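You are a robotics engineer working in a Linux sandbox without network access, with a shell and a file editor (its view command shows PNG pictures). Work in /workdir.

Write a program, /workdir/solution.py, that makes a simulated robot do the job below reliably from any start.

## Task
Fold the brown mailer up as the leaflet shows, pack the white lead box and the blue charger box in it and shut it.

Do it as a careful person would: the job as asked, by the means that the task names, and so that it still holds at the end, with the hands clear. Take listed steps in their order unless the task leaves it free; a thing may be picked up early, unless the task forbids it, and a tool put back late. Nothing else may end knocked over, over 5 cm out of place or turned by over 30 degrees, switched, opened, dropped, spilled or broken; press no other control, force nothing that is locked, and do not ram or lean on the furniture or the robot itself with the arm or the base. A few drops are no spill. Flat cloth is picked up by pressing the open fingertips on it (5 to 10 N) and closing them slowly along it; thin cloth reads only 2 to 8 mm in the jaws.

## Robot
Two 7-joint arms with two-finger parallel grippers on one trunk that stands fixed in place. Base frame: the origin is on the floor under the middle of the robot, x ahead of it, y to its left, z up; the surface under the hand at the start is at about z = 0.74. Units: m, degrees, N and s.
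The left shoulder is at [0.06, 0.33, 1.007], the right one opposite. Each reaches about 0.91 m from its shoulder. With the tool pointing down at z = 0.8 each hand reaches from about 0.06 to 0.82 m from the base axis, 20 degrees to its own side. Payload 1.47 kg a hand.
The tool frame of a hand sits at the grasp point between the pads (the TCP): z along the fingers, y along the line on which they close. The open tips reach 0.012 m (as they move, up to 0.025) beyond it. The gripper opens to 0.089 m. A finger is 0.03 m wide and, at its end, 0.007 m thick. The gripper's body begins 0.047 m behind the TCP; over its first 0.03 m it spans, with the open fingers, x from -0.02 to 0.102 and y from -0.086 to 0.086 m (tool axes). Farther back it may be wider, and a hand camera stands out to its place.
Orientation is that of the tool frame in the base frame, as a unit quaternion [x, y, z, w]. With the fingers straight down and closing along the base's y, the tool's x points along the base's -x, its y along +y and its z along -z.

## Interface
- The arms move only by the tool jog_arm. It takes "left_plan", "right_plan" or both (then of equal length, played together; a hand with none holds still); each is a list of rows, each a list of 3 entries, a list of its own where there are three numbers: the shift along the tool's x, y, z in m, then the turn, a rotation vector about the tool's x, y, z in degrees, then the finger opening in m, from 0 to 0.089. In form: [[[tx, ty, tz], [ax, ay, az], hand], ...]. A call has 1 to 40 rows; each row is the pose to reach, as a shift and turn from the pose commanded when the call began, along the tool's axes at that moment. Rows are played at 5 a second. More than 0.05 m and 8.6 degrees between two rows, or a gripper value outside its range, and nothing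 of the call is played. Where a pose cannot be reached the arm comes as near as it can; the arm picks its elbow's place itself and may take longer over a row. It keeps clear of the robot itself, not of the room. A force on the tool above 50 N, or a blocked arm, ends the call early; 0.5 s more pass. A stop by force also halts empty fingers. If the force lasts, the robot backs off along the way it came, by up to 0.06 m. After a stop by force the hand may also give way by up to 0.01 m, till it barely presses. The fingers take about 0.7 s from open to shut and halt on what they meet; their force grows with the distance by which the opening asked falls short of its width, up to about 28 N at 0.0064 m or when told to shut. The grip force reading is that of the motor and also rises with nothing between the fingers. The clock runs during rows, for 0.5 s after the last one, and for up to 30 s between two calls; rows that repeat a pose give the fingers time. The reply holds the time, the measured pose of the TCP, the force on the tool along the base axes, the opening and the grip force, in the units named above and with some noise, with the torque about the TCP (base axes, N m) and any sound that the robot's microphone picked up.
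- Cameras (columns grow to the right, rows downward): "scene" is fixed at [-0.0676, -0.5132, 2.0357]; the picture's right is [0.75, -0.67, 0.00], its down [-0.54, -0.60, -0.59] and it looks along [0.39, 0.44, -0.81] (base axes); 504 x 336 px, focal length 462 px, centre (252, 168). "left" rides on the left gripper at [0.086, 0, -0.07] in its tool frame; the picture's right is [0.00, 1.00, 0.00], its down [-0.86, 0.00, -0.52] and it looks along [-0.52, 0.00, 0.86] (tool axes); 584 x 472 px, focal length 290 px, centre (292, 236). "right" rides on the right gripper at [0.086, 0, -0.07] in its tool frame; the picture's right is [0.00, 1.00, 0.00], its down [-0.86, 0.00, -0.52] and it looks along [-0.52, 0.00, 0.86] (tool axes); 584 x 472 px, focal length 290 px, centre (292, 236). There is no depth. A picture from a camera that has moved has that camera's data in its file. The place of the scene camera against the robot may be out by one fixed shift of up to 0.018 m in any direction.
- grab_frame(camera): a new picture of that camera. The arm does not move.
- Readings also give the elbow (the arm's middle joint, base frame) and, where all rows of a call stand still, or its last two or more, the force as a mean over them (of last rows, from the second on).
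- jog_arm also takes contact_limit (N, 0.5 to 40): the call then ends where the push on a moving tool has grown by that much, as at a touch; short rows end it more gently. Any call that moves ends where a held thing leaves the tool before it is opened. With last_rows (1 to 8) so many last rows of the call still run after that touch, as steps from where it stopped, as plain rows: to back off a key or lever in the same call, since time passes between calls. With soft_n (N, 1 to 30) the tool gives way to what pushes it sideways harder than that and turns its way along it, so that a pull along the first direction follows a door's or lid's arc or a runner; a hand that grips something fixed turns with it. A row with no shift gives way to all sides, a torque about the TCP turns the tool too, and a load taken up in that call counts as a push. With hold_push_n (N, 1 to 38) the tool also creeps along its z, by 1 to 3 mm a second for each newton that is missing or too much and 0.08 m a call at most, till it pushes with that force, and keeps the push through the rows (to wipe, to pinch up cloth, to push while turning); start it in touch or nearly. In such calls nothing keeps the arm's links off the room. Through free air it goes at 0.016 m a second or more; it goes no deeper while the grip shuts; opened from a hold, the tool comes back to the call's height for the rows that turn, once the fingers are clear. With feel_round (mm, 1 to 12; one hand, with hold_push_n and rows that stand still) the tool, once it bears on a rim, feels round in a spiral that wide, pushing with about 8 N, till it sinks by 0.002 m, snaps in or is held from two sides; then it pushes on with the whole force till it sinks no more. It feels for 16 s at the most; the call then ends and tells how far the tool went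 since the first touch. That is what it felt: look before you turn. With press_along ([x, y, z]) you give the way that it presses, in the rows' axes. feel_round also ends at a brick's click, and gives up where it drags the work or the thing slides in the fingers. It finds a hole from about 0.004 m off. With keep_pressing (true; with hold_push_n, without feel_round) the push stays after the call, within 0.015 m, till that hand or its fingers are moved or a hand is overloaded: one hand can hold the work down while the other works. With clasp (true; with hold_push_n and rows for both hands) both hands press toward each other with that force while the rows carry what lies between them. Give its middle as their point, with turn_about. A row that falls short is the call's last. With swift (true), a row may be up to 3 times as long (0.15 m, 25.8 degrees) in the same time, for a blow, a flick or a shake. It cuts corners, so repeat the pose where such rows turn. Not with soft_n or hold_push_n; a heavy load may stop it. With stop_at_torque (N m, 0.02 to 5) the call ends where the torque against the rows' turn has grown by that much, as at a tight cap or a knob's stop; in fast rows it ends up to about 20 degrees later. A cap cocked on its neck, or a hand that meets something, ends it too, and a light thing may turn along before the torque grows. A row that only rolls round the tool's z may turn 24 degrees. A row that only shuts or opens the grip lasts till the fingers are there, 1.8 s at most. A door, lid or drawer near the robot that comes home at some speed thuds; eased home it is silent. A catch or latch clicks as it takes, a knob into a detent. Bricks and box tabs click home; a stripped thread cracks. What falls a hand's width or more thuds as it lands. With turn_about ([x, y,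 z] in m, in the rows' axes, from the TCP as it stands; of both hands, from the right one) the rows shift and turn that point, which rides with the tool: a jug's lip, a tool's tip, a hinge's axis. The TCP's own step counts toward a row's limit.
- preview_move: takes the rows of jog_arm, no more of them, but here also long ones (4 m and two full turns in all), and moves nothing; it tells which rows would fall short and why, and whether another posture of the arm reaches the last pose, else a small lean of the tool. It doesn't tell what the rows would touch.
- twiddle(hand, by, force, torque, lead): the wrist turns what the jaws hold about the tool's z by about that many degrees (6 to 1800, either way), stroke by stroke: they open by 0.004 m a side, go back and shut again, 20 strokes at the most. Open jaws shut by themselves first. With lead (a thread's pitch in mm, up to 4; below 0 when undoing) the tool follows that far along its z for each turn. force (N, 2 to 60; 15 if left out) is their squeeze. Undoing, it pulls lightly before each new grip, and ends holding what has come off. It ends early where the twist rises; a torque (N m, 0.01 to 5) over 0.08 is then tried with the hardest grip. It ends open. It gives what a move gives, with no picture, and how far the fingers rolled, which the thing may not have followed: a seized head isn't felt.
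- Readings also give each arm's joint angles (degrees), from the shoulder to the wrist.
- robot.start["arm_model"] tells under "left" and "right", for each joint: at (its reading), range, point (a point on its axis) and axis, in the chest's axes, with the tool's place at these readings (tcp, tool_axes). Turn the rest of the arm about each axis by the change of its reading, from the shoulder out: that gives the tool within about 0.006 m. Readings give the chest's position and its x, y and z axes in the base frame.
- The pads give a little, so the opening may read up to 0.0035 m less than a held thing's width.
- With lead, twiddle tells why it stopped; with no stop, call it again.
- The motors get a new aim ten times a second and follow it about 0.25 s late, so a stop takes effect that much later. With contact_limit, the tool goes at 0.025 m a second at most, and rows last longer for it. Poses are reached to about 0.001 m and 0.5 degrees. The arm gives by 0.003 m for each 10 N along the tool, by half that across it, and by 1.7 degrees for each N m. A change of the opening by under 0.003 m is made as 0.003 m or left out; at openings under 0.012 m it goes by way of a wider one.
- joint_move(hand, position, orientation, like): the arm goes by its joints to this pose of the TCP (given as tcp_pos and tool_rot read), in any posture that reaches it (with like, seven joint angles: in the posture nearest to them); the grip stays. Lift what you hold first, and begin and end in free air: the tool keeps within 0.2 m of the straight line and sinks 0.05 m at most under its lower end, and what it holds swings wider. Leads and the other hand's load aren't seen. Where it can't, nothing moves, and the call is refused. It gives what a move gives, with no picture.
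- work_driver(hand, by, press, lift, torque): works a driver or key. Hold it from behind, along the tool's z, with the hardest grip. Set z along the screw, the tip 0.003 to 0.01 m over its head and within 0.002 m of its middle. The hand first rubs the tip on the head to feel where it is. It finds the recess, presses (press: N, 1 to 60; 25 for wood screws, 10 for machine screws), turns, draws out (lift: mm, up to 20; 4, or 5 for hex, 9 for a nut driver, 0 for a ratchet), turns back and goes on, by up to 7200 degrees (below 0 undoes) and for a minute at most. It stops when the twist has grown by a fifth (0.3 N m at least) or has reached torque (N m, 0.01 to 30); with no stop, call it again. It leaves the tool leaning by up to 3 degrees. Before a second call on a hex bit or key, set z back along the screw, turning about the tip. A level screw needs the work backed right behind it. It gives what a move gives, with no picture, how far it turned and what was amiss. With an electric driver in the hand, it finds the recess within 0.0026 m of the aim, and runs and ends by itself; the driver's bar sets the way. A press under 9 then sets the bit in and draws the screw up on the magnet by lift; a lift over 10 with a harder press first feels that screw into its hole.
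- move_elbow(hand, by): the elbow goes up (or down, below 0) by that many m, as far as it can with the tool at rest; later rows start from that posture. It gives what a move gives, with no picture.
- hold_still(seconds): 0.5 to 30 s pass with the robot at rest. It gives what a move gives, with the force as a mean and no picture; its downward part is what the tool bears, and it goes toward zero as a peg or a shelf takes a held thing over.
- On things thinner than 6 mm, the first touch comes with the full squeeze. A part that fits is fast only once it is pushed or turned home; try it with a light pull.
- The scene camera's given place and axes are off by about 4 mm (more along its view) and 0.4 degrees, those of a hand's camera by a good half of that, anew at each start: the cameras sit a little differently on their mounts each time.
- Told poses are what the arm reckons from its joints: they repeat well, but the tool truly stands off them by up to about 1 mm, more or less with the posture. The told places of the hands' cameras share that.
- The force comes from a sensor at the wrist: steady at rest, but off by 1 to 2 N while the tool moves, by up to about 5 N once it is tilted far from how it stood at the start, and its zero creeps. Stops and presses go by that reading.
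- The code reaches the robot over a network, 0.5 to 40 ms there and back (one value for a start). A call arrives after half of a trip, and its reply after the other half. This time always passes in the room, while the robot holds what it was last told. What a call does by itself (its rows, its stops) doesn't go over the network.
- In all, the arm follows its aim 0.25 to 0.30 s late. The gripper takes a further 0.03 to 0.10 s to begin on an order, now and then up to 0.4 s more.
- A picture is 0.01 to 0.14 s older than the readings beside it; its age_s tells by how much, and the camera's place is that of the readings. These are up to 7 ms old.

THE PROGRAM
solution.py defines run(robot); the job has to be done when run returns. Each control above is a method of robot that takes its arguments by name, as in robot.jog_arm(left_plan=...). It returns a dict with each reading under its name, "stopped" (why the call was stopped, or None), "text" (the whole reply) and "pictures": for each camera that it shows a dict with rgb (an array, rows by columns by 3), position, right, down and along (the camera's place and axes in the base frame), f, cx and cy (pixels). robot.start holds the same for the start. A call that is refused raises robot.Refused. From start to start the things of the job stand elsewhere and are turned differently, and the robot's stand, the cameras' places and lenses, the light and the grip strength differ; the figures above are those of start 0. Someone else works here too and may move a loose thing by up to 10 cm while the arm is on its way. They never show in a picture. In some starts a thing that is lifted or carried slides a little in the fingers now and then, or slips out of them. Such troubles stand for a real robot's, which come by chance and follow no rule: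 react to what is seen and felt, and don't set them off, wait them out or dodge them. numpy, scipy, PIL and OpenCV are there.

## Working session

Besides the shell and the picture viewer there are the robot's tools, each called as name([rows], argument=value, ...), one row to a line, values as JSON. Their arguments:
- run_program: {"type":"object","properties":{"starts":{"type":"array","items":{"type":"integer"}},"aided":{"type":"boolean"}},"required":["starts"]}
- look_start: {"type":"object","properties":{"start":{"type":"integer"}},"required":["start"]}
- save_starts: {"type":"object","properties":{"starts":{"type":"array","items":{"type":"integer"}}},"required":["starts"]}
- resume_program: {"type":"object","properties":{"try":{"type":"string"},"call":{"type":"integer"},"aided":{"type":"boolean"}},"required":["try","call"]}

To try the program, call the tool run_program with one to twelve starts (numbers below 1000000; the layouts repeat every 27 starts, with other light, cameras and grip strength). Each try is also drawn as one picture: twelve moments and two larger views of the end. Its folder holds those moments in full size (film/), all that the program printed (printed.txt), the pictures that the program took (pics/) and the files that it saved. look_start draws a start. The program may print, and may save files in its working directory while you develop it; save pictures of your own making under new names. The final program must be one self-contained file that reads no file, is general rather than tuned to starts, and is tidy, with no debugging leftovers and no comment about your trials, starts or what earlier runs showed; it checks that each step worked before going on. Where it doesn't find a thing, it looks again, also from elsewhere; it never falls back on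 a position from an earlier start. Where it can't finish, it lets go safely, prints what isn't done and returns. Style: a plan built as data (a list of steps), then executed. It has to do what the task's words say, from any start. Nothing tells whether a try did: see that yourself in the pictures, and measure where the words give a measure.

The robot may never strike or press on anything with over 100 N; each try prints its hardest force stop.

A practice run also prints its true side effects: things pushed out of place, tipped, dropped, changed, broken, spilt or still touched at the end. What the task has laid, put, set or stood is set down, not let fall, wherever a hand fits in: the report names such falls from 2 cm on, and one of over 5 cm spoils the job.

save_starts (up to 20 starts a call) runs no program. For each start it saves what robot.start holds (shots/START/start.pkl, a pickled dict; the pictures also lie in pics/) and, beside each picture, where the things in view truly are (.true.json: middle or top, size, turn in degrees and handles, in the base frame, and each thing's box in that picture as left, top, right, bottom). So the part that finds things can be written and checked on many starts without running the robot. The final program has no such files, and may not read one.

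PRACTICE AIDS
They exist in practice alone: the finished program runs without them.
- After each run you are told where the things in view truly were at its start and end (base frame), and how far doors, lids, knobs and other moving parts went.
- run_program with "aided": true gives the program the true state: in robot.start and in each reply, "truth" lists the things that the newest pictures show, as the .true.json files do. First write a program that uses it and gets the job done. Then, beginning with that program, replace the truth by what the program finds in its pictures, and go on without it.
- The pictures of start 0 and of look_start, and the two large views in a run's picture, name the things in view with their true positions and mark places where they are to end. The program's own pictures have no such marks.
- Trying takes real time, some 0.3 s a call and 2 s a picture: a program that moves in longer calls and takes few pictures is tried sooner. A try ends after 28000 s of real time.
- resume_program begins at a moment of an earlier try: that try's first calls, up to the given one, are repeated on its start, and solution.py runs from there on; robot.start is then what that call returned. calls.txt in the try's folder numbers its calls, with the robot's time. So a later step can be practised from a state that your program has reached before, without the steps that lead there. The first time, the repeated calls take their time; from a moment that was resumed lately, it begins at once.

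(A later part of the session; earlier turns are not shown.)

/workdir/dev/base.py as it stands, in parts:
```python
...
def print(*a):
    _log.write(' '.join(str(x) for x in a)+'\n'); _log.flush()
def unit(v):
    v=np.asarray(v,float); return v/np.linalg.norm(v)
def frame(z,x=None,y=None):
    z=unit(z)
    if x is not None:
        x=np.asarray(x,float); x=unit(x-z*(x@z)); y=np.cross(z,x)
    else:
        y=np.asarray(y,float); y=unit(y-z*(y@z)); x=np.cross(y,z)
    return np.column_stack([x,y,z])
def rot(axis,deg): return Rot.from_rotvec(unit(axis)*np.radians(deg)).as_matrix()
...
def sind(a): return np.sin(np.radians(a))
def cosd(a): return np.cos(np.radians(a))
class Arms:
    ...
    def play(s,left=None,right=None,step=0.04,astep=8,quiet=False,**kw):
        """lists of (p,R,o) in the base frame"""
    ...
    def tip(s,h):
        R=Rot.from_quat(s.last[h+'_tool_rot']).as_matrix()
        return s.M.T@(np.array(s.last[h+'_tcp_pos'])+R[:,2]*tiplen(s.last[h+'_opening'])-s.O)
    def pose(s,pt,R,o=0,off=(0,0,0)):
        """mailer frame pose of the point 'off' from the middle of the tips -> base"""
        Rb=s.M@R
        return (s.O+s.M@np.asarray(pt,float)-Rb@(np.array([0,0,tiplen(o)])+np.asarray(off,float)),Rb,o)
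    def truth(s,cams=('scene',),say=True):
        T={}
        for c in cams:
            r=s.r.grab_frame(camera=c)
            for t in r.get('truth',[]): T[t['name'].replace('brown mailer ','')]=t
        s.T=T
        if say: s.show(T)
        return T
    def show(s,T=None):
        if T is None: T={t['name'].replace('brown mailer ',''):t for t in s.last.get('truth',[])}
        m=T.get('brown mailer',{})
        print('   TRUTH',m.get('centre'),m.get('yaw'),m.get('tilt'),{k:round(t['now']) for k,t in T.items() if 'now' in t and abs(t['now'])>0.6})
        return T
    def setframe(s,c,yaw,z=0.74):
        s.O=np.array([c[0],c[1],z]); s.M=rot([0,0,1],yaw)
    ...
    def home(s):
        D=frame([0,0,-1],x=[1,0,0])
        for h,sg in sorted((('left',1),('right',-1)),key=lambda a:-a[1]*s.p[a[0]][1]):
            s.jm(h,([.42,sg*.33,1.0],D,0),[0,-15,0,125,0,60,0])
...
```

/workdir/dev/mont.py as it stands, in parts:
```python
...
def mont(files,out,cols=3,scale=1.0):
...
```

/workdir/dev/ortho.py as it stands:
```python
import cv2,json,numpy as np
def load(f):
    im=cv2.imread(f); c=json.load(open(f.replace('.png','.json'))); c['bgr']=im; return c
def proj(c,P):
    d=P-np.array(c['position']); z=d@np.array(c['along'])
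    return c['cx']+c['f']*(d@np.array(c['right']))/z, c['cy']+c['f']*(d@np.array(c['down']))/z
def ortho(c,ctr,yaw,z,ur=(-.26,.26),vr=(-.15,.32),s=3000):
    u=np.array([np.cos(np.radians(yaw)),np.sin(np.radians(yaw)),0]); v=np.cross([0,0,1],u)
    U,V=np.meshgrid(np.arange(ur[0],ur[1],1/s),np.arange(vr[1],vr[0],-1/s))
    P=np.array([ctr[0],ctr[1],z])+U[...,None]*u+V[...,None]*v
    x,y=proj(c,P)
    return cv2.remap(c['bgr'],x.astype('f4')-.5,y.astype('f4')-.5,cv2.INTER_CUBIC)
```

```bash
cd /workdir; dev/L | sed 's/| l.*//' | paste - - | sed 's/TRUTH//'
```

```text
/workdir/runs/009_start0/	closed
t35  r tip[  26.5 -135.3    5.2] e[ 0.6 -0.2 -0.2] F[ 0.3 -0.6  0.4] o0.0 	t36  r tip[  25.9 -126.9    5.1] e[-0.1 -4.6 -0.3] F[ 1.1 -8.4  3.7] o0.0 
    [0.497, 0.068, 0.741] -78.0 0 {}	t37  r tip[  25.9 -126.7    7.2] e[-0.1 -4.6 -2.1] F[ 0.7 -6.9 -0.1] o0.0 
    [0.497, 0.068, 0.741] -78.0 0 {'front wall': 2}	t38  r tip[  26.5 -125.3   11.1] e[ 0.5 -3.6 -2.1] F[ 0.8 -5.5 -0.9] o0.0 
    [0.499, 0.069, 0.741] -78.0 0 {'front wall': 4}	t39  r tip[  26.3 -125.2   14.2] e[ 0.3 -4.1 -2.8] F[ 1.  -5.8 -1.3] o0.0 
    [0.499, 0.069, 0.741] -78.0 0 {'front wall': 7}	t40  r tip[  26.5 -124.4   18.1] e[ 0.5 -4.2 -2.7] F[ 0.7 -5.9 -1.7] o0.0 
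    [0.499, 0.069, 0.741] -78.0 0 {'front wall': 10}	t41  r tip[  26.1 -118.9   24.5] e[ 0.2 -0.2 -0. ] F[ 0.2 -0.6  0.4] o0.0 
    [0.499, 0.069, 0.741] -78.0 0 {}	t42  r tip[  26.5 -116.5   29.5] e[0.5 0.3 0.4] F[ 0.1 -0.4  0.6] o0.0 
    [0.499, 0.069, 0.741] -78.0 0 {}	t43  r tip[  26.6 -116.    34.4] e[0.6 0.3 0. ] F[ 0.3 -0.4  0.6] o0.0 
    [0.499, 0.069, 0.741] -78.0 0 {}	t44  r tip[  26.6 -115.2   40.6] e[ 0.7 -0.   0.8] F[ 0.1 -0.3  0.2] o0.0 
    [0.499, 0.069, 0.741] -78.0 0 {}	t45  r tip[  26.  -113.5   45.4] e[0.1 0.1 0.2] F[ 0.4 -0.5  0.4] o0.0 
    [0.499, 0.069, 0.741] -78.0 0 {}	t46  r tip[  26.3 -107.    40.4] e[0.3 0.  0.2] F[ 0.3 -0.4  0.6] o0.0 
    [0.499, 0.069, 0.741] -78.0 0 {}	t47  r tip[ 26.3 -97.1  40.2] e[ 0.4 -0.1 -0. ] F[ 0.4 -0.4  0.3] o0.0 
    [0.499, 0.069, 0.741] -78.0 0 {}	t48  r tip[ 26.6 -87.1  40.2] e[ 0.6 -0.  -0. ] F[ 0.  -0.4  0.5] o0.0 
    [0.499, 0.069, 0.741] -78.0 0 {}	t48  r tip[ 26.4 -77.4  40.7] e[ 0.5 -0.3  0.5] F[ 0.1 -0.5  0.4] o0.0 
    [0.499, 0.069, 0.741] -78.0 0 {}	t50  r tip[ 26.4 -67.5  40.1] e[ 0.5 -0.5 -0.1] F[ 0.4 -0.6  0.6] o0.0 
    [0.499, 0.069, 0.741] -78.0 0 {}	t50  r tip[ 26.2 -77.5  40.2] e[ 0.3 -0.5 -0. ] F[ 0.3 -0.5  0.3] o0.0 
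    [0.499, 0.069, 0.741] -78.0 0 {}	t52  r tip[ 26.7 -87.   40.5] e[0.8 0.  0.3] F[ 0.4 -0.2  0.4] o0.0 
    [0.499, 0.069, 0.741] -78.0 0 {}	t52  r tip[ 26.2 -97.2  40.5] e[ 0.3 -0.2  0.3] F[ 0.5 -0.1  0.7] o0.0 
    [0.499, 0.069, 0.741] -78.0 0 {}	t53  r tip[  26.7 -106.9   40.7] e[0.8 0.1 0.5] F[ 0.3 -0.2  0.6] o0.0 
    [0.499, 0.069, 0.741] -78.0 0 {}	t54  r tip[  26.8 -117.    39.9] e[ 0.8 -0.  -0.3] F[ 0.4 -0.3  0.5] o0.0 
    [0.499, 0.069, 0.741] -78.0 0 {}	t55  r tip[  26.1 -136.9   40.4] e[0.1 0.1 0.2] F[ 0.3 -0.1  0.4] o0.0 
    [0.499, 0.069, 0.741] -78.0 0 {}	   TRUTH [0.499, 0.069, 0.741] -78.0 0 {}
```

```bash
cd /workdir; cat > dev/e1.py <<'E'
def run(robot):
    A=Arms(robot)
    A.setframe([.495,.068],-79)
    P=A.pose
    p,R=A.p['left'],A.R['left']
    A.play(left=[(p+A.M@[0,-.004*k/8,0],R,.07) for k in range(1,9)],hold_push_n=32,keep_pressing=True,press_along=list(R.T@[0,0,-1.])); A.show()
    def st(a=None):
        T={t['name'].replace('brown mailer ',''):t for t in A.last['truth']}; al=T['front wall']['now']
        F=A.M.T@A.last['right_contact_force']-F0
        print('cmd',a,'ang',al,'tip',np.round(A.tip('right')*1000,1),'F',F.round(1),'T %.2f N %.1f'%(-(F[2]*cosd(al)+F[1]*sind(al)),-F[1]*cosd(al)+F[2]*sind(al)),T['brown mailer']['centre'],'L',(A.M.T@A.last['left_contact_force']).round(1))
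    RR=rot([0,1,0],20)@frame([0,0,-1],x=[1,0,0]); o=0; off=[.015,-.007,0]; z0=.0003; u=.04; pre=.012
    A.play(right=[P([u,-.14,.03],RR,o,off=off),P([u,-.135,.01],RR,o,off=off)]+[P([u,-.135,z0],RR,o,off=off)]*3)
    F0=A.M.T@A.last['right_contact_force']
    for a in (0,5,10,15,20,25,30,35,40,45,50):
        r=.064-pre
        A.play(right=[P([u,-.059-r*cosd(a),z0+r*sind(a)],RR,o,off=off)]*3,quiet=True); st(a)
    A.play(right=[P([u,-.13,.05],RR,o,off=off)]*3,quiet=True); st()
    A.play(right=[P([u,-.13,.003],RR,o,off=off)]*3,quiet=True); st()
    A.truth(('right',))
E
cat dev/base.py dev/e1.py > solution.py
```

```text
(no output)
```

resume_program(try="008_start0", call=24, aided=true)

```text
start 0: the program ran to its end; ended at 53 s after 16 calls; force stops 0; side effects: mailer is still touched; picture: runs/010_start0/film.png
truly, at the start (base frame, m): brown mailer middle [0.494, 0.072, 0.741], turned -79.0 degrees; white lead box middle [0.563, 0.469, 0.749], turned 119.0 degrees; brown mailer inside top [0.498, 0.073, 0.743], turned -79.0 degrees; blue charger box middle [0.595, -0.254, 0.751], turned 138.0 degrees; brown mailer left inner wall middle [0.455, 0.27, 0.741], turned to 0.0 degrees (shut 90.0, open 0.0); brown mailer left wall top middle [0.461, 0.236, 0.741], turned to 0.0 degrees (shut 90.0, open 0.0); brown mailer left outer wall middle [0.468, 0.2, 0.741], turned to -0.0 degrees (shut 90.0, open 0.0); brown mailer left back ear middle [0.559, 0.208, 0.741], turned to 0.0 degrees (shut 90.0, open 0.0); brown mailer left front ear middle [0.382, 0.173, 0.741], turned to -0.0 degrees (shut 90.0, open 0.0); brown mailer left lid wing middle [0.651, 0.216, 0.741], turned to 0.0 degrees (shut 90.0, open 0.0); brown mailer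 back wall middle [0.584, 0.09, 0.741], turned to -0.0 degrees (shut 90.0, open 0.0); brown mailer front wall middle [0.404, 0.054, 0.741], turned to 0.0 degrees (shut 90.0, open 0.0); brown mailer lid middle [0.672, 0.107, 0.741], turned to -0.0 degrees (shut 90.0, open 0.0); brown mailer tuck flap middle [0.756, 0.124, 0.741], turned to -0.0 degrees (shut 90.0, open 0.0); brown mailer right back ear middle [0.606, -0.03, 0.741], turned to 0.0 degrees (shut 90.0, open 0.0); brown mailer right outer wall middle [0.519, -0.057, 0.741], turned to -0.0 degrees (shut 90.0, open 0.0)
truly, at the end (base frame, m): brown mailer middle [0.501, 0.069, 0.741], turned -78.0 degrees; white lead box middle [0.563, 0.469, 0.749], turned 119.0 degrees; brown mailer inside top [0.505, 0.07, 0.743], turned -78.0 degrees; blue charger box middle [0.595, -0.254, 0.751], turned 138.0 degrees; brown mailer front wall middle [0.413, 0.05, 0.749], turned to 13.2 degrees (shut 90.0, open 0.0); brown mailer back wall middle [0.591, 0.088, 0.742], turned to 0.0 degrees (shut 90.0, open 0.0); brown mailer right front ear middle [0.439, -0.068, 0.749], turned to 0.0 degrees (shut 90.0, open 0.0); brown mailer right outer wall middle [0.528, -0.059, 0.742], turned to 0.2 degrees (shut 90.0, open 0.0); brown mailer left outer wall middle [0.474, 0.197, 0.742], turned to 0.1 degrees (shut 90.0, open 0.0); brown mailer right back ear middle [0.614, -0.031, 0.742], turned to 0.1 degrees (shut 90.0, open 0.0); brown mailer left back ear middle [0.564, 0.206, 0.742], turned to 0.0 degrees (shut 90.0, open 0.0); brown mailer left front ear middle [0.388, 0.169, 0.749], turned to 0.0 degrees (shut 90.0, open 0.0); brown mailer left wall top middle [0.466, 0.232, 0.742], turned to -0.0 degrees (shut 90.0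, open 0.0); brown mailer lid middle [0.679, 0.107, 0.742], turned to -0.0 degrees (shut 90.0, open 0.0); brown mailer right inner wall middle [0.543, -0.129, 0.742], turned to 0.0 degrees (shut 90.0, open 0.0); brown mailer right lid wing middle [0.702, -0.002, 0.742], turned to 0.0 degrees (shut 90.0, open 0.0)
truly, parts that move: brown mailer left inner wall turns from 90 (shut) to 0 (open) degrees: 0 at the start, 0 to 0 on the way, -0 at the end; brown mailer left wall top turns from 90 (shut) to 0 (open) degrees: 0 at the start, 0 to 0 on the way, -0 at the end; brown mailer left outer wall turns from 90 (shut) to 0 (open) degrees: -0 at the start, -0 to 0.1 on the way, 0.1 at the end; brown mailer left back ear turns from 90 (shut) to 0 (open) degrees: 0 at the start, 0 to 0 on the way, 0 at the end; brown mailer left front ear turns from 90 (shut) to 0 (open) degrees: -0 at the start, -0 to -0 on the way, 0 at the end; brown mailer left lid wing turns from 90 (shut) to 0 (open) degrees: 0 at the start, 0 to 0 on the way, 0 at the end; brown mailer back wall turns from 90 (shut) to 0 (open) degrees: -0 at the start, -0 to -0 on the way, 0 at the end; brown mailer front wall turns from 90 (shut) to 0 (open) degrees: 0 at the start, 0 to 36.9 on the way, 13.2 at the end
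```

```bash
cd /workdir; dev/L
```

```text
/workdir/runs/010_start0/
t36  l tip[14.3  9.4 10. ] e[ 0.4  3.  -0.4] F[-3.8 -3.9 31. ] o73.7  
   TRUTH [0.495, 0.068, 0.741] -79.0 0 {}
t37  r tip[  26.5 -142.2    5.4] e[ 0.5 -0.2  0. ] F[ 0.2 -0.5  0.3] o0.0 | l [14.4  9.2  9.9] F[-3.6 -3.5 31.1]  
cmd 0 ang 0.0 tip [  26.3 -128.     5.1] F [  3.4 -16.7   8.7] T -8.70 N 16.7 [0.496, 0.068, 0.741] L [-3.7 -3.4 30.2]
cmd 5 ang 1.7 tip [  26.7 -124.9    7.2] F [ 1.7 -9.4  0.1] T 0.18 N 9.4 [0.499, 0.069, 0.741] L [-3.4 -2.2 31.1]
cmd 10 ang 4.8 tip [  27.  -124.6   10.6] F [ 2.5 -9.5 -0.5] T 1.29 N 9.4 [0.499, 0.069, 0.741] L [-3.4 -2.1 31.1]
cmd 15 ang 8.7 tip [  26.7 -124.    15. ] F [  1.3 -10.1  -0.6] T 2.13 N 9.9 [0.499, 0.069, 0.741] L [-3.2 -2.3 31. ]
cmd 20 ang 12.3 tip [  26.9 -123.3   19. ] F [  2.7 -10.8  -1.1] T 3.38 N 10.3 [0.499, 0.069, 0.741] L [-3.4 -2.2 31. ]
cmd 25 ang 16.1 tip [  26.8 -121.8   23. ] F [  1.8 -11.3  -0.8] T 3.91 N 10.7 [0.499, 0.069, 0.741] L [-3.3 -2.3 30.9]
cmd 30 ang 20.6 tip [  26.7 -119.2   27.5] F [  2.7 -11.1   0. ] T 3.91 N 10.4 [0.499, 0.069, 0.741] L [-3.5 -2.2 31.1]
cmd 35 ang 25.6 tip [  26.7 -117.    32.5] F [  2.1 -11.9   1.2] T 4.07 N 11.3 [0.499, 0.069, 0.741] L [-3.2 -2.  31. ]
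cmd 40 ang 29.2 tip [  26.5 -114.7   35.9] F [  3.  -13.    2.9] T 3.81 N 12.8 [0.499, 0.069, 0.741] L [-3.2 -2.1 30.8]
cmd 45 ang 33.0 tip [  26.1 -110.    40.4] F [  2.3 -12.3   3.7] T 3.58 N 12.3 [0.501, 0.069, 0.741] L [-2.6 -0.4 30.5]
cmd 50 ang 36.9 tip [  26.1 -107.6   43.9] F [  2.6 -12.8   5.1] T 3.63 N 13.3 [0.501, 0.069, 0.741] L [-2.5 -0.6 30.4]
cmd None ang 13.2 tip [  27.1 -137.    55. ] F [0.2 0.1 0.2] T -0.21 N -0.0 [0.501, 0.069, 0.741] L [-2.8 -0.9 30.9]
cmd None ang 13.2 tip [  26.3 -137.1    8.3] F [0.1 0.3 0.3] T -0.36 N -0.2 [0.501, 0.069, 0.741] L [-2.8 -1.2 30.9]
   TRUTH [0.501, 0.069, 0.741] -78.0 0 {'front wall': 13}
```

```bash
cd /workdir; cat > dev/e2.py <<'E'
def run(robot):
    A=Arms(robot)
    A.home()
    TC=np.column_stack([[0,1,0],[-.857,0,-.516],[-.516,0,.857]]); u,_,vt=np.linalg.svd(TC); TC=u@vt
    al=unit([0,1,-.15]); right=unit(np.cross([0,0,1.0],al)); C=np.column_stack([right,np.cross(al,right),al]); R=C@TC.T
    A.play(right=[(np.array([.45,-.2,1.05])-R@[.086,0,-.07],R,.089)])
    out=[]
    for x,o in (([0,1,0],0),([0,1,0],.089),([1,0,0],0)):
        A.play(left=[([.45,.13,.93],frame([0,0,-1],x=x),o)]*4)
        r=robot.grab_frame(camera='right'); out.append((r['pictures']['right'],A.last['left_tcp_pos'],A.last['left_tool_rot']))
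    pickle.dump(out,open('g.pkl','wb'))
    # support function on the table
    A.play(right=[([.42,-.4,1.0],frame([0,0,-1],x=[1,0,0]),0)])
    A.setframe([.45,.45],-90)
    for o,tilts in ((0,(0,30,50,65,75)),):
        for t in tilts:
            R=rot([0,1,0],-t)@frame([0,0,-1],x=[0,1,0])
            A.play(left=[A.pose([.09,0,.1],R,o),A.pose([.09,0,.04],R,o)],quiet=True)
            A.play(left=[A.pose([.09,0,-.005],R,o)],contact_limit=2,step=.003,quiet=True); print(o,t,A.tip('left')*1000)
            A.play(left=[A.pose([.09,0,.1],R,o)],quiet=True)
E
cat dev/base.py dev/e2.py > solution.py
```

```text
(no output)
```

run_program(starts=[0])

```text
start 0: the program ran to its end; ended at 51 s after 25 calls; force stops 0; side effects: none; picture: runs/011_start0/film.png
truly, at the start (base frame, m): brown mailer middle [0.494, 0.072, 0.741], turned -79.0 degrees; white lead box middle [0.563, 0.469, 0.749], turned 119.0 degrees; brown mailer inside top [0.498, 0.073, 0.743], turned -79.0 degrees; blue charger box middle [0.595, -0.254, 0.751], turned 138.0 degrees; brown mailer left inner wall middle [0.455, 0.27, 0.741], turned to 0.0 degrees (shut 90.0, open 0.0); brown mailer left wall top middle [0.461, 0.236, 0.741], turned to 0.0 degrees (shut 90.0, open 0.0); brown mailer left outer wall middle [0.468, 0.2, 0.741], turned to -0.0 degrees (shut 90.0, open 0.0); brown mailer left back ear middle [0.559, 0.208, 0.741], turned to 0.0 degrees (shut 90.0, open 0.0); brown mailer left front ear middle [0.382, 0.173, 0.741], turned to -0.0 degrees (shut 90.0, open 0.0); brown mailer left lid wing middle [0.651, 0.216, 0.741], turned to 0.0 degrees (shut 90.0, open 0.0); brown mailer back wall middle [0.584, 0.09, 0.741], turned to -0.0 degrees (shut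 90.0, open 0.0); brown mailer front wall middle [0.404, 0.054, 0.741], turned to 0.0 degrees (shut 90.0, open 0.0); brown mailer lid middle [0.672, 0.107, 0.741], turned to -0.0 degrees (shut 90.0, open 0.0); brown mailer tuck flap middle [0.756, 0.124, 0.741], turned to -0.0 degrees (shut 90.0, open 0.0); brown mailer right back ear middle [0.606, -0.03, 0.741], turned to 0.0 degrees (shut 90.0, open 0.0); brown mailer right outer wall middle [0.519, -0.057, 0.741], turned to -0.0 degrees (shut 90.0, open 0.0)
truly, at the end (base frame, m): brown mailer middle [0.494, 0.072, 0.741], turned -79.0 degrees; white lead box middle [0.563, 0.469, 0.749], turned 119.0 degrees; brown mailer inside top [0.498, 0.073, 0.743], turned -79.0 degrees; brown mailer left inner wall middle [0.455, 0.27, 0.741], turned to 0.0 degrees (shut 90.0, open 0.0); brown mailer left wall top middle [0.461, 0.236, 0.741], turned to 0.0 degrees (shut 90.0, open 0.0); brown mailer left outer wall middle [0.468, 0.2, 0.741], turned to -0.0 degrees (shut 90.0, open 0.0); brown mailer left back ear middle [0.559, 0.208, 0.741], turned to 0.0 degrees (shut 90.0, open 0.0); brown mailer left front ear middle [0.382, 0.173, 0.741], turned to -0.0 degrees (shut 90.0, open 0.0); brown mailer left lid wing middle [0.651, 0.216, 0.741], turned to 0.0 degrees (shut 90.0, open 0.0); brown mailer back wall middle [0.584, 0.09, 0.741], turned to -0.0 degrees (shut 90.0, open 0.0); brown mailer front wall middle [0.404, 0.054, 0.741], turned to 0.0 degrees (shut 90.0, open 0.0); brown mailer lid middle [0.672, 0.107, 0.741], turned to -0.0 degrees (shut 90.0, open 0.0); brown mailer right inner wall middle [0.533, -0.126, 0.741], turned to 0.0 degrees (shut 90.0, open 0.0); brown mailer right wall top middle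 [0.526, -0.092, 0.741], turned to 0.0 degrees (shut 90.0, open 0.0); brown mailer tuck flap middle [0.756, 0.124, 0.741], turned to -0.0 degrees (shut 90.0, open 0.0); blue t-shirt middle [0.706, 0.703, 0.784], its own corners (two of the hem, then the upper outer ends) [[0.613, 0.695, 0.743], [0.717, 0.721, 0.742], [0.626, 0.578, 0.752], [0.638, 0.762, 0.741]], the middle of its top edge [0.816, 0.672, 0.744], 12% lying open
truly, parts that move: brown mailer left inner wall turns from 90 (shut) to 0 (open) degrees: 0 at the start, 0 to 0 on the way, 0 at the end; brown mailer left wall top turns from 90 (shut) to 0 (open) degrees: 0 at the start, 0 to 0 on the way, 0 at the end; brown mailer left outer wall turns from 90 (shut) to 0 (open) degrees: -0 at the start, -0 to -0 on the way, -0 at the end; brown mailer left back ear turns from 90 (shut) to 0 (open) degrees: 0 at the start, 0 to 0 on the way, 0 at the end; brown mailer left front ear turns from 90 (shut) to 0 (open) degrees: -0 at the start, -0 to -0 on the way, -0 at the end; brown mailer left lid wing turns from 90 (shut) to 0 (open) degrees: 0 at the start, 0 to 0 on the way, 0 at the end; brown mailer back wall turns from 90 (shut) to 0 (open) degrees: -0 at the start, -0 to -0 on the way, -0 at the end; brown mailer front wall turns from 90 (shut) to 0 (open) degrees: 0 at the start, 0 to 0 on the way, 0 at the end
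```

```bash
cd /workdir; dev/L | grep -v '^t'; python3 - <<'E'
import sys,glob,os,pickle; sys.path.insert(0,'dev')
from ortho import *; from mont import mont
from scipy.spatial.transform import Rotation as Rot
d=max(glob.glob('runs/*'),key=os.path.getmtime)
ims=[]
for k,(c,p,q) in enumerate(pickle.load(open(d+'/g.pkl','rb'))):
    R=Rot.from_quat(q).as_matrix(); s=2200
    a,b=np.meshgrid(np.arange(-.12,.12,1/s),np.arange(-.27,.04,1/s))
    P=np.array(p)+a[...,None]*R[:,1 if k<2 else 0]+b[...,None]*R[:,2]
    x,y=proj(c,P); o=cv2.remap(c['rgb'][...,::-1].copy(),x.astype('f4')-.5,y.astype('f4')-.5,cv2.INTER_CUBIC)
    o=(255*(o/255.)**.6).astype('u1')
    for u in np.arange(-.12,.12,.02): X=int((u+.12)*s); cv2.line(o,(X,0),(X,o.shape[0]),(255,255,0),1); cv2.putText(o,'%d'%round(u*1000),(X+2,12),0,.4,(0,0,255),1)
    for u in np.arange(-.26,.04,.02): Y=int((u+.27)*s); cv2.line(o,(0,Y),(o.shape[1],Y),(255,255,0),1); cv2.putText(o,'%d'%round(u*1000),(2,Y-2),0,.4,(0,0,255),1)
    ims.append(o)
mont(ims,'dev/m.png',3)
E
```

```text
/workdir/runs/011_start0/
jm right [-1.1, -22.4, 1.0, 133.6, 0.3, 69.0, -0.4] [-0.5 -0.1  0. ] None
jm left [0.1, -22.6, -0.2, 133.7, 0.0, 68.8, 0.1] [-0.2  0.3 -0.4] None
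0 0 [90.     -0.4484  0.4814]
0 30 [89.8753  0.275   2.3064]
0 50 [89.8674 -0.1561  5.0503]
0 65 [90.2487  0.2    20.0629]
0 75 [90.1708  0.5909 33.248 ]
```

View /workdir/dev/m.png

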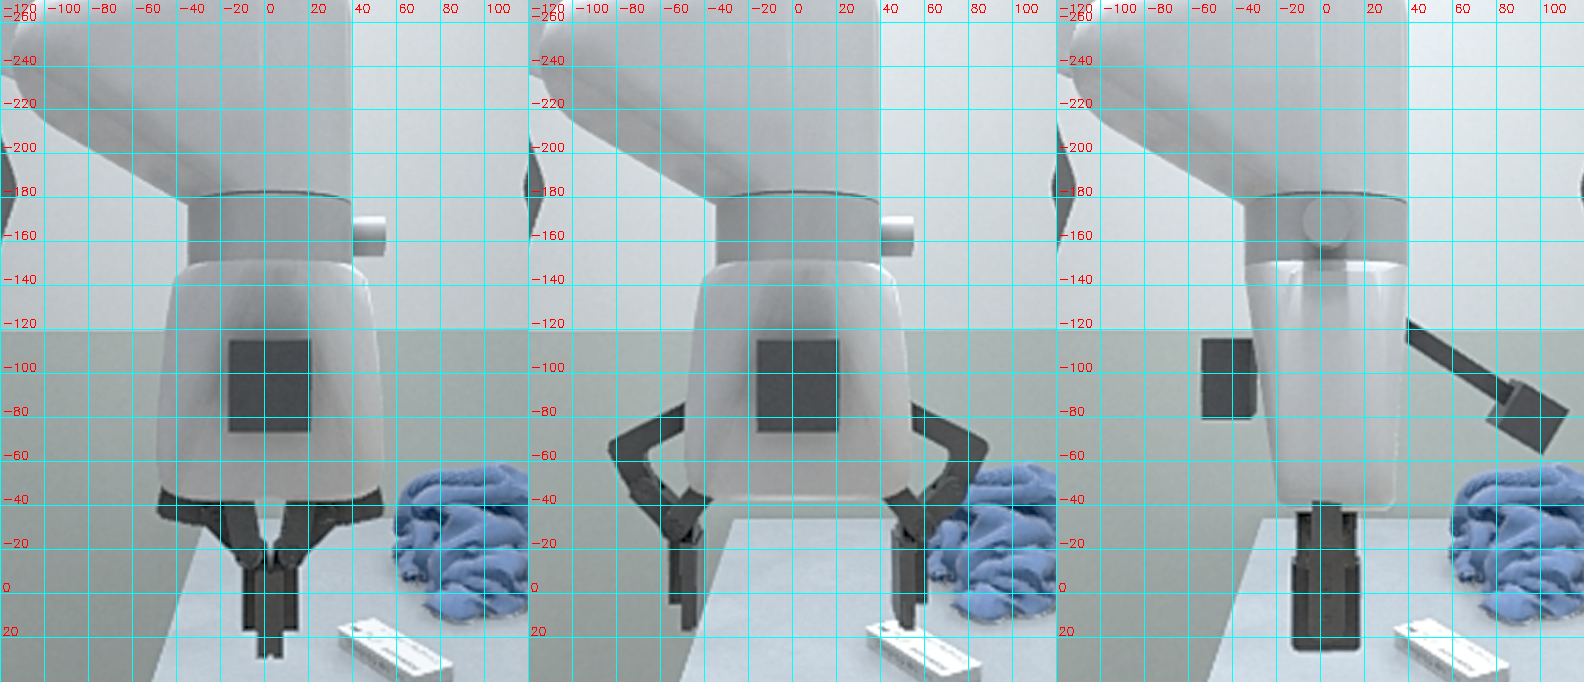

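```bash
cd /workdir; python3 - <<'E'
import sys; sys.path.insert(0,'dev')
from ortho import *; from mont import mont
ims=[]
for s in range(1,13):
    S=400
    Y,X=np.meshgrid(np.arange(.6,-.6,-1/S),np.arange(1.0,.1,-1/S)); P=np.stack([X,Y,X*0+.74],-1)
    o=None
    for cam in ('scene','left','right'):
        c=load(f'shots/{s}/pics/000_{cam}.png'); x,y=proj(c,P)
        im=cv2.remap(c['bgr'],x.astype('f4'),y.astype('f4'),cv2.INTER_LINEAR)
        if o is None: o=im
        else:
            ok=(x>0)&(x<583)&(y>0)&(y<280)&((P-c['position'])@c['along']>0); o[ok]=im[ok]
    for x in np.arange(.2,1,.1): r=int((1-x)*S); cv2.line(o,(0,r),(480,r),(255,255,0),1); cv2.putText(o,'%.1f'%x,(0,r),0,.4,(0,255,255))
    cv2.line(o,(240,0),(240,400),(255,255,0),1); cv2.putText(o,str(s),(440,20),0,.7,(0,0,255),2)
    ims.append(o)
mont(ims,'dev/m.png',4,.9)
E
```

```text
(no output)
```

View /workdir/dev/m.png

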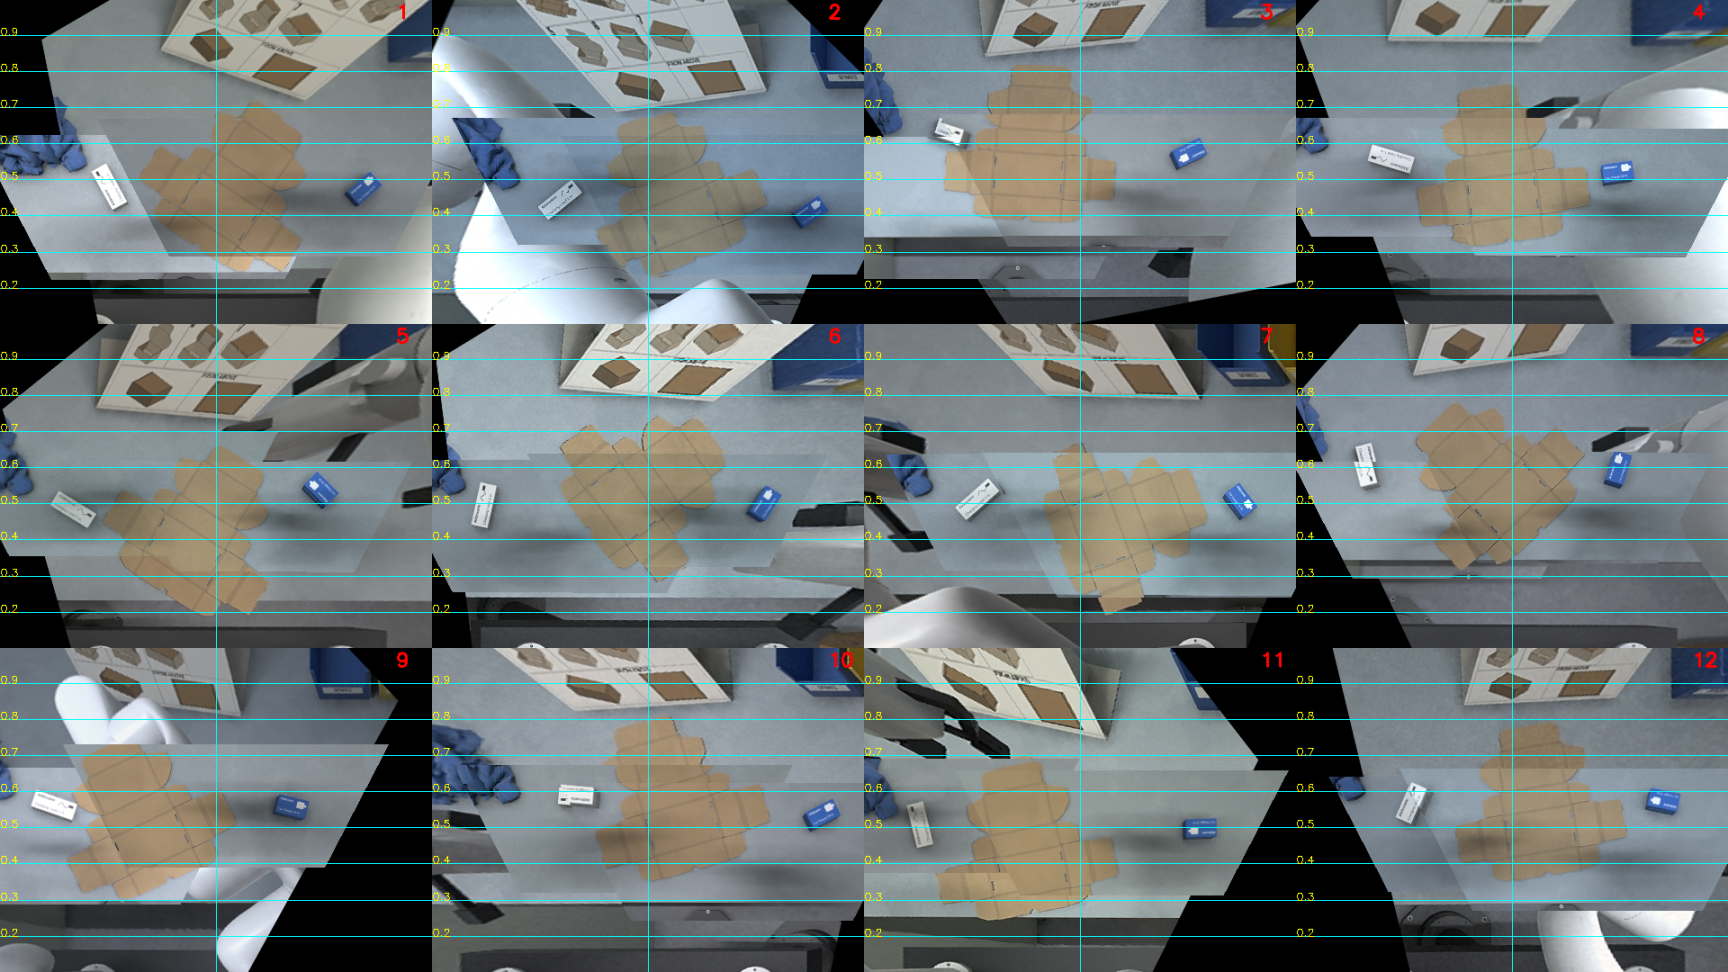

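```bash
cd /workdir; cat > dev/geo.py <<'E'
import numpy as np,cv2
from scipy.spatial.transform import Rotation as Rot
def unit(v):
    v=np.asarray(v,float); return v/np.linalg.norm(v)
def rot(axis,deg): return Rot.from_rotvec(unit(axis)*np.radians(deg)).as_matrix()
def frame(z,x=None,y=None):
    z=unit(z)
    if x is not None:
        x=np.asarray(x,float); x=unit(x-z*(x@z)); y=np.cross(z,x)
    else:
        y=np.asarray(y,float); y=unit(y-z*(y@z)); x=np.cross(y,z)
    return np.column_stack([x,y,z])
def sind(a): return np.sin(np.radians(a))
def cosd(a): return np.cos(np.radians(a))
def tiplen(o): return 0.012+np.sqrt(0.055**2-(o/2-0.009)**2)-0.04204
def rect(a,b,c,d): return [(a,c),(b,c),(b,d),(a,d)]
PAN={'base':(None,None,None,rect(-98,98,-59,59)),
 'front':('base',(0,-59),(-1,0),rect(-95.3,95.3,-124,-59)),
 'back':('base',(0,59),(1,0),rect(-95.3,95.3,59,123.3)),
 'lid':('back',(0,123.3),(1,0),rect(-88,88,123.3,238.5)),
 'tuck':('lid',(0,238.5),(1,0),[(-83,238.5),(83,238.5),(83,276),(77,290),(62,297),(-62,297),(-77,290),(-83,276)])}
for n,g in (('L',-1),('R',1)):
    m=lambda P:[(g*a,b) for a,b in P]
    PAN['fear'+n]=('front',(g*95.3,0),(0,-g),m([(95.3,-62),(147,-62),(151,-66),(151,-107),(128,-121.5),(95.3,-121.5)]))
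    PAN['bear'+n]=('back',(g*95.3,0),(0,-g),m([(95.3,62),(147,62),(151,66),(151,107),(128,121),(95.3,121)]))
    PAN['outer'+n]=('base',(g*98,0),(0,-g),m(rect(98,163.5,-61,61)))
    PAN['top'+n]=('outer'+n,(g*163.5,0),(0,-g),m(rect(163.5,170.5,-57,57)))
    PAN['inner'+n]=('top'+n,(g*170.5,0),(0,-g),m([(170.5,-57),(235,-54),(235,54),(170.5,57)]))
    PAN['wing'+n]=('lid',(g*87.5,0),(0,-g),m([(87.5,125),(100,127),(120,140),(135,158),(145,174),(145,212),(87.5,232)]))
def poses(ang):
    T={}
    for k,(par,piv,ax,poly) in PAN.items():
        if par is None: T[k]=(np.eye(3),np.array([0,0,1.5])); continue
        R,t=T[par]; r=rot([*ax,0],ang.get(k,0)); p=np.array([*piv,0.])
        T[k]=(R@r,t+R@(p-r@p))
    return T
def pt(ang,k,u,v,w=0):
    R,t=poses(ang)[k]; return R@[u,v,w]+t
def boxpts(lo,hi,d=5):
    g=[np.linspace(a,b,max(2,int(np.ceil((b-a)/d))+1)) for a,b in zip(lo,hi)]
    P=np.stack(np.meshgrid(*g,indexing='ij'),-1); m=np.ones(P.shape[:3],bool); m[1:-1,1:-1,1:-1]=False
    return P[m]
_c={}
def grip(o):
    """points (mm) in tool axes from the middle of the tips; label 0 tip,1 finger,2 rest"""
    o=round(o)
    if o in _c: return _c[o]
    tl=tiplen(o/1000)*1000; h=o/2; A=[];L=[]
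    def add(P,l,sym=False):
        A.append(P);L.append(np.full(len(P),l))
        if sym: add(P*[1,-1,1],l)
    add(boxpts((-15,h,-12),(15,h+6,0),3),0,1); add(boxpts((-15,h,-42),(15,h+12.5,-12),4),1,1)
    def bar(a,b,r,xw):
        for t in np.linspace(0,1,9):
            c=np.array(a)*(1-t)+np.array(b)*t; add(boxpts((-xw,c[0]-r,c[1]-r),(xw,c[0]+r,c[1]+r),8),2,1)
    bar((h+9,-44),(h+22,-58),4.5,13); bar((h+9,-46),(20,-76-tl),4,15)
    k=np.interp(o,[0,45,89],[46,68,82]),np.interp(o,[0,45,89],[-38,-48,-66])-tl
    bar((h+24,-59),k,4,8); bar(k,(35,-91-tl),4,8)
    th=np.linspace(0,2*np.pi,40,endpoint=False); sq=lambda c:np.sign(c)*abs(c)**.5
    for z in np.arange(-43,-151,-6):
        f=(-43-z)/107; e=.5+.4*f
        add(np.c_[(25+12*f)*np.sign(np.cos(th))*abs(np.cos(th))**e,(50-8*f)*np.sign(np.sin(th))*abs(np.sin(th))**e,th*0+z-tl],2)
    add(boxpts((-22,-46,-44-tl),(22,46,-43-tl),7),2)
    for z in np.arange(-156,-290,-10): add(np.c_[40*np.cos(th),40*np.sin(th),th*0+z-tl],2)
    add(boxpts((-57,-17,-116-tl),(-33,17,-78-tl),8),2)
    add(boxpts((-12,-14,-12),(12,14,12),6)@rot([0,1,0],-31).T+[92,0,-80-tl],2)
    add(np.linspace([37,0,-120-tl],[85,0,-88-tl],10),2)
    _c[o]=(np.vstack(A),np.concatenate(L)); return _c[o]
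def polydist(P2,poly):
    a=np.array(poly,float); b=np.roll(a,-1,0); d=b-a
    r=P2[:,None]-a; t=np.clip((r*d).sum(-1)/(d*d).sum(-1),0,1)
    D=np.linalg.norm(r-t[...,None]*d,axis=-1).min(1); c=d[:,0]*r[...,1]-d[:,1]*r[...,0]
    return np.where((c>=0).all(1)|(c<=0).all(1),0,D)
def clear(ang,tip,R,o,minlab=0,skip=(),table=True):
    G,L=grip(o); P=G[L>=minlab]@R.T+tip; out={}
    for k,(Rk,t) in poses(ang).items():
        if k in skip: continue
        Q=(P-t)@Rk; near=abs(Q[:,2])<40
        if near.any(): Q=Q[near]; out[k]=float(np.hypot(polydist(Q[:,:2],PAN[k][3]),Q[:,2]).min()-1.5)
    if table: out['table']=float(P[:,2].min())
    return out
def worst(d,n=2): return [(k,round(v,1)) for k,v in sorted(d.items(),key=lambda a:a[1])[:n]]
def hh(a,b):
    from scipy.spatial import cKDTree
    P=grip(a[2])[0]@a[1].T+a[0]; Q=grip(b[2])[0]@b[1].T+b[0]
    return float(cKDTree(P).query(Q)[0].min())
def draw(ang,hands,views=((0,90),(0,0),(90,0)),S=420,k=.8):
    ims=[]
    for az,el in views:
        V=rot([1,0,0],-(90-el))@rot([0,0,1],-az); im=np.full((S,S,3),255,'u1')
        pr=lambda P:((P-[0,20,90])@V.T*[k,-k,1])[:,:2]+S/2
        for n,(R,t) in poses(ang).items():
            P=np.c_[PAN[n][3],np.zeros(len(PAN[n][3]))]@R.T+t; cv2.polylines(im,[pr(P).astype('i4')],1,(0,100,160),1)
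        for (tip,R,o),c in zip(hands,((200,0,0),(0,140,0))):
            for x,y in pr(grip(o)[0]@R.T+tip).astype(int):
                if 0<=x<S and 0<=y<S: im[y,x]=c
        ims.append(im)
    return np.hstack(ims)
def tool(az,lean,camaz):
    """body leans by 'lean' toward azimuth az (deg from +u), camera toward azimuth camaz"""
    R=frame([0,0,-1],x=[cosd(camaz),sind(camaz),0]); return rot([-sind(az),cosd(az),0],lean)@R
def low(R,o):
    G,L=grip(o); return (G[L<2]@R.T)[:,2].min()
E
cat > dev/p1.py <<'E'
import sys; sys.path.insert(0,'/workdir/dev')
from geo import *
import itertools
# holder for the back wall (front flat): two tips level
def search(states,cands,top=6):
    res=[]
    for (u,v,az,lean,cam,o) in cands:
        R=tool(az,lean,cam); tip=np.array([u,v,3-low(R,o)])
        ends=[tip+R@[a,b*(o/2+3),0] for a in (-15,15) for b in (-1,1)]; z=min(e[2] for e in ends); ends=[e for e in ends if e[2]<z+.5]
        if any(abs(e[0])>92 or abs(e[1])>54 for e in ends): continue
        w=1e9
        for a in states:
            d=clear(a,tip,R,o,0,skip=('base','outerL','outerR','topL','topR','innerL','innerR')+tuple(k for k in ('front','fearL','fearR') if not a.get('front'))+tuple(k for k in ('back','bearL','bearR','lid','wingL','wingR','tuck') if not a.get('back')),table=False)
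            k=min(d,key=d.get)
            if d[k]<w: w,kk=d[k],k
            if w<0: break
        res.append((round(w,1),kk,u,v,az,lean,cam,o))
    res.sort(reverse=True); return res[:top]
if __name__=='__main__':
    B=[dict(back=114,lid=20),dict(back=100,lid=20)]
    for v in (0,15):
        print('B',search(B,[(u,v,az,lean,az+dc,o) for u in (-50,-30) for az in (180,210,240,270) for lean in (30,45,55) for dc in (0,180) for o in (60,85)],4))
    F=[dict(back=86,front=a) for a in (114,105,95,85,70,55)]
    print('F',search(F,[(u,v,az,lean,az+dc,o) for u in (-70,-45) for v in (0,10) for az in (180,225,250,270) for lean in (0,10,25,50) for dc in (0,180) for o in (30,60,85)],8))
    B=[dict(front=88,back=a,lid=20) for a in (114,100,80)]
    print('B after F',search(B,[(u,v,az,lean,az+dc,o) for u in (-70,-45) for v in (-20,-5) for az in (180,225,250,270) for lean in (25,40,55) for dc in (0,180) for o in (30,60,85)],5))
E
time python3 dev/p1.py
```

```text
Traceback (most recent call last):
  File "/workdir/dev/p1.py", line 22, in <module>
    print('B',search(B,[(u,v,az,lean,az+dc,o) for u in (-50,-30) for az in (180,210,240,270) for lean in (30,45,55) for dc in (0,180) for o in (60,85)],4))
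              ~~~~~~^^^^^^^^^^^^^^^^^^^^^^^^^^^^^^^^^^^^^^^^^^^^^^^^^^^^^^^^^^^^^^^^^^^^^^^^^^^^^^^^^^^^^^^^^^^^^^^^^^^^^^^^^^^^^^^^^^^^^^^^^^^^^^^^^^^^^^
  File "/workdir/dev/p1.py", line 14, in search
    k=min(d,key=d.get)
ValueError: min() iterable argument is empty

real	0m0.678s
user	0m0.692s
sys	0m0.078s
```

```bash
cd /workdir; sed -i "s/            k=min(d,key=d.get)/            d['far']=40; k=min(d,key=d.get)/" dev/p1.py; time python3 dev/p1.py | sed 's/), (/\n  /g'
```

```text
B [(16.3, 'lid', -30, 0, 270, 55, 270, 60
  16.3, 'lid', -50, 0, 270, 55, 270, 60
  14.9, 'lid', -30, 0, 270, 55, 270, 85
  5.5, 'wingL', -50, 0, 240, 55, 240, 60)]
B [(5.5, 'lid', -30, 15, 270, 55, 270, 60
  5.5, 'lid', -50, 15, 270, 55, 270, 60
  4.1, 'lid', -30, 15, 270, 55, 270, 85
  -0.0, 'lid', -30, 15, 270, 45, 270, 85)]
F [(7.8, 'lid', -45, 0, 270, 0, 270, 30
  7.8, 'lid', -70, 0, 270, 0, 270, 30
  7.8, 'front', -45, 10, 270, 10, 270, 30
  7.8, 'front', -70, 10, 270, 10, 270, 30
  7.5, 'lid', -45, 0, 270, 0, 270, 60
  6.2, 'front', -45, 0, 270, 0, 270, 85
  6.1, 'front', -45, 10, 270, 10, 270, 60
  5.3, 'front', -45, 0, 270, 10, 270, 30)]
B after F [(-1.3, 'tuck', -45, -20, 270, 25, 450, 85
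  -1.4, 'wingL', -70, -20, 180, 40, 360, 30
  -1.4, 'wingL', -70, -20, 180, 40, 180, 30
  -1.4, 'tuck', -45, -20, 270, 25, 450, 60
  -1.4, 'lid', -45, -20, 180, 40, 360, 30)]
real	0m4.640s
user	0m4.325s
sys	0m0.489s
```

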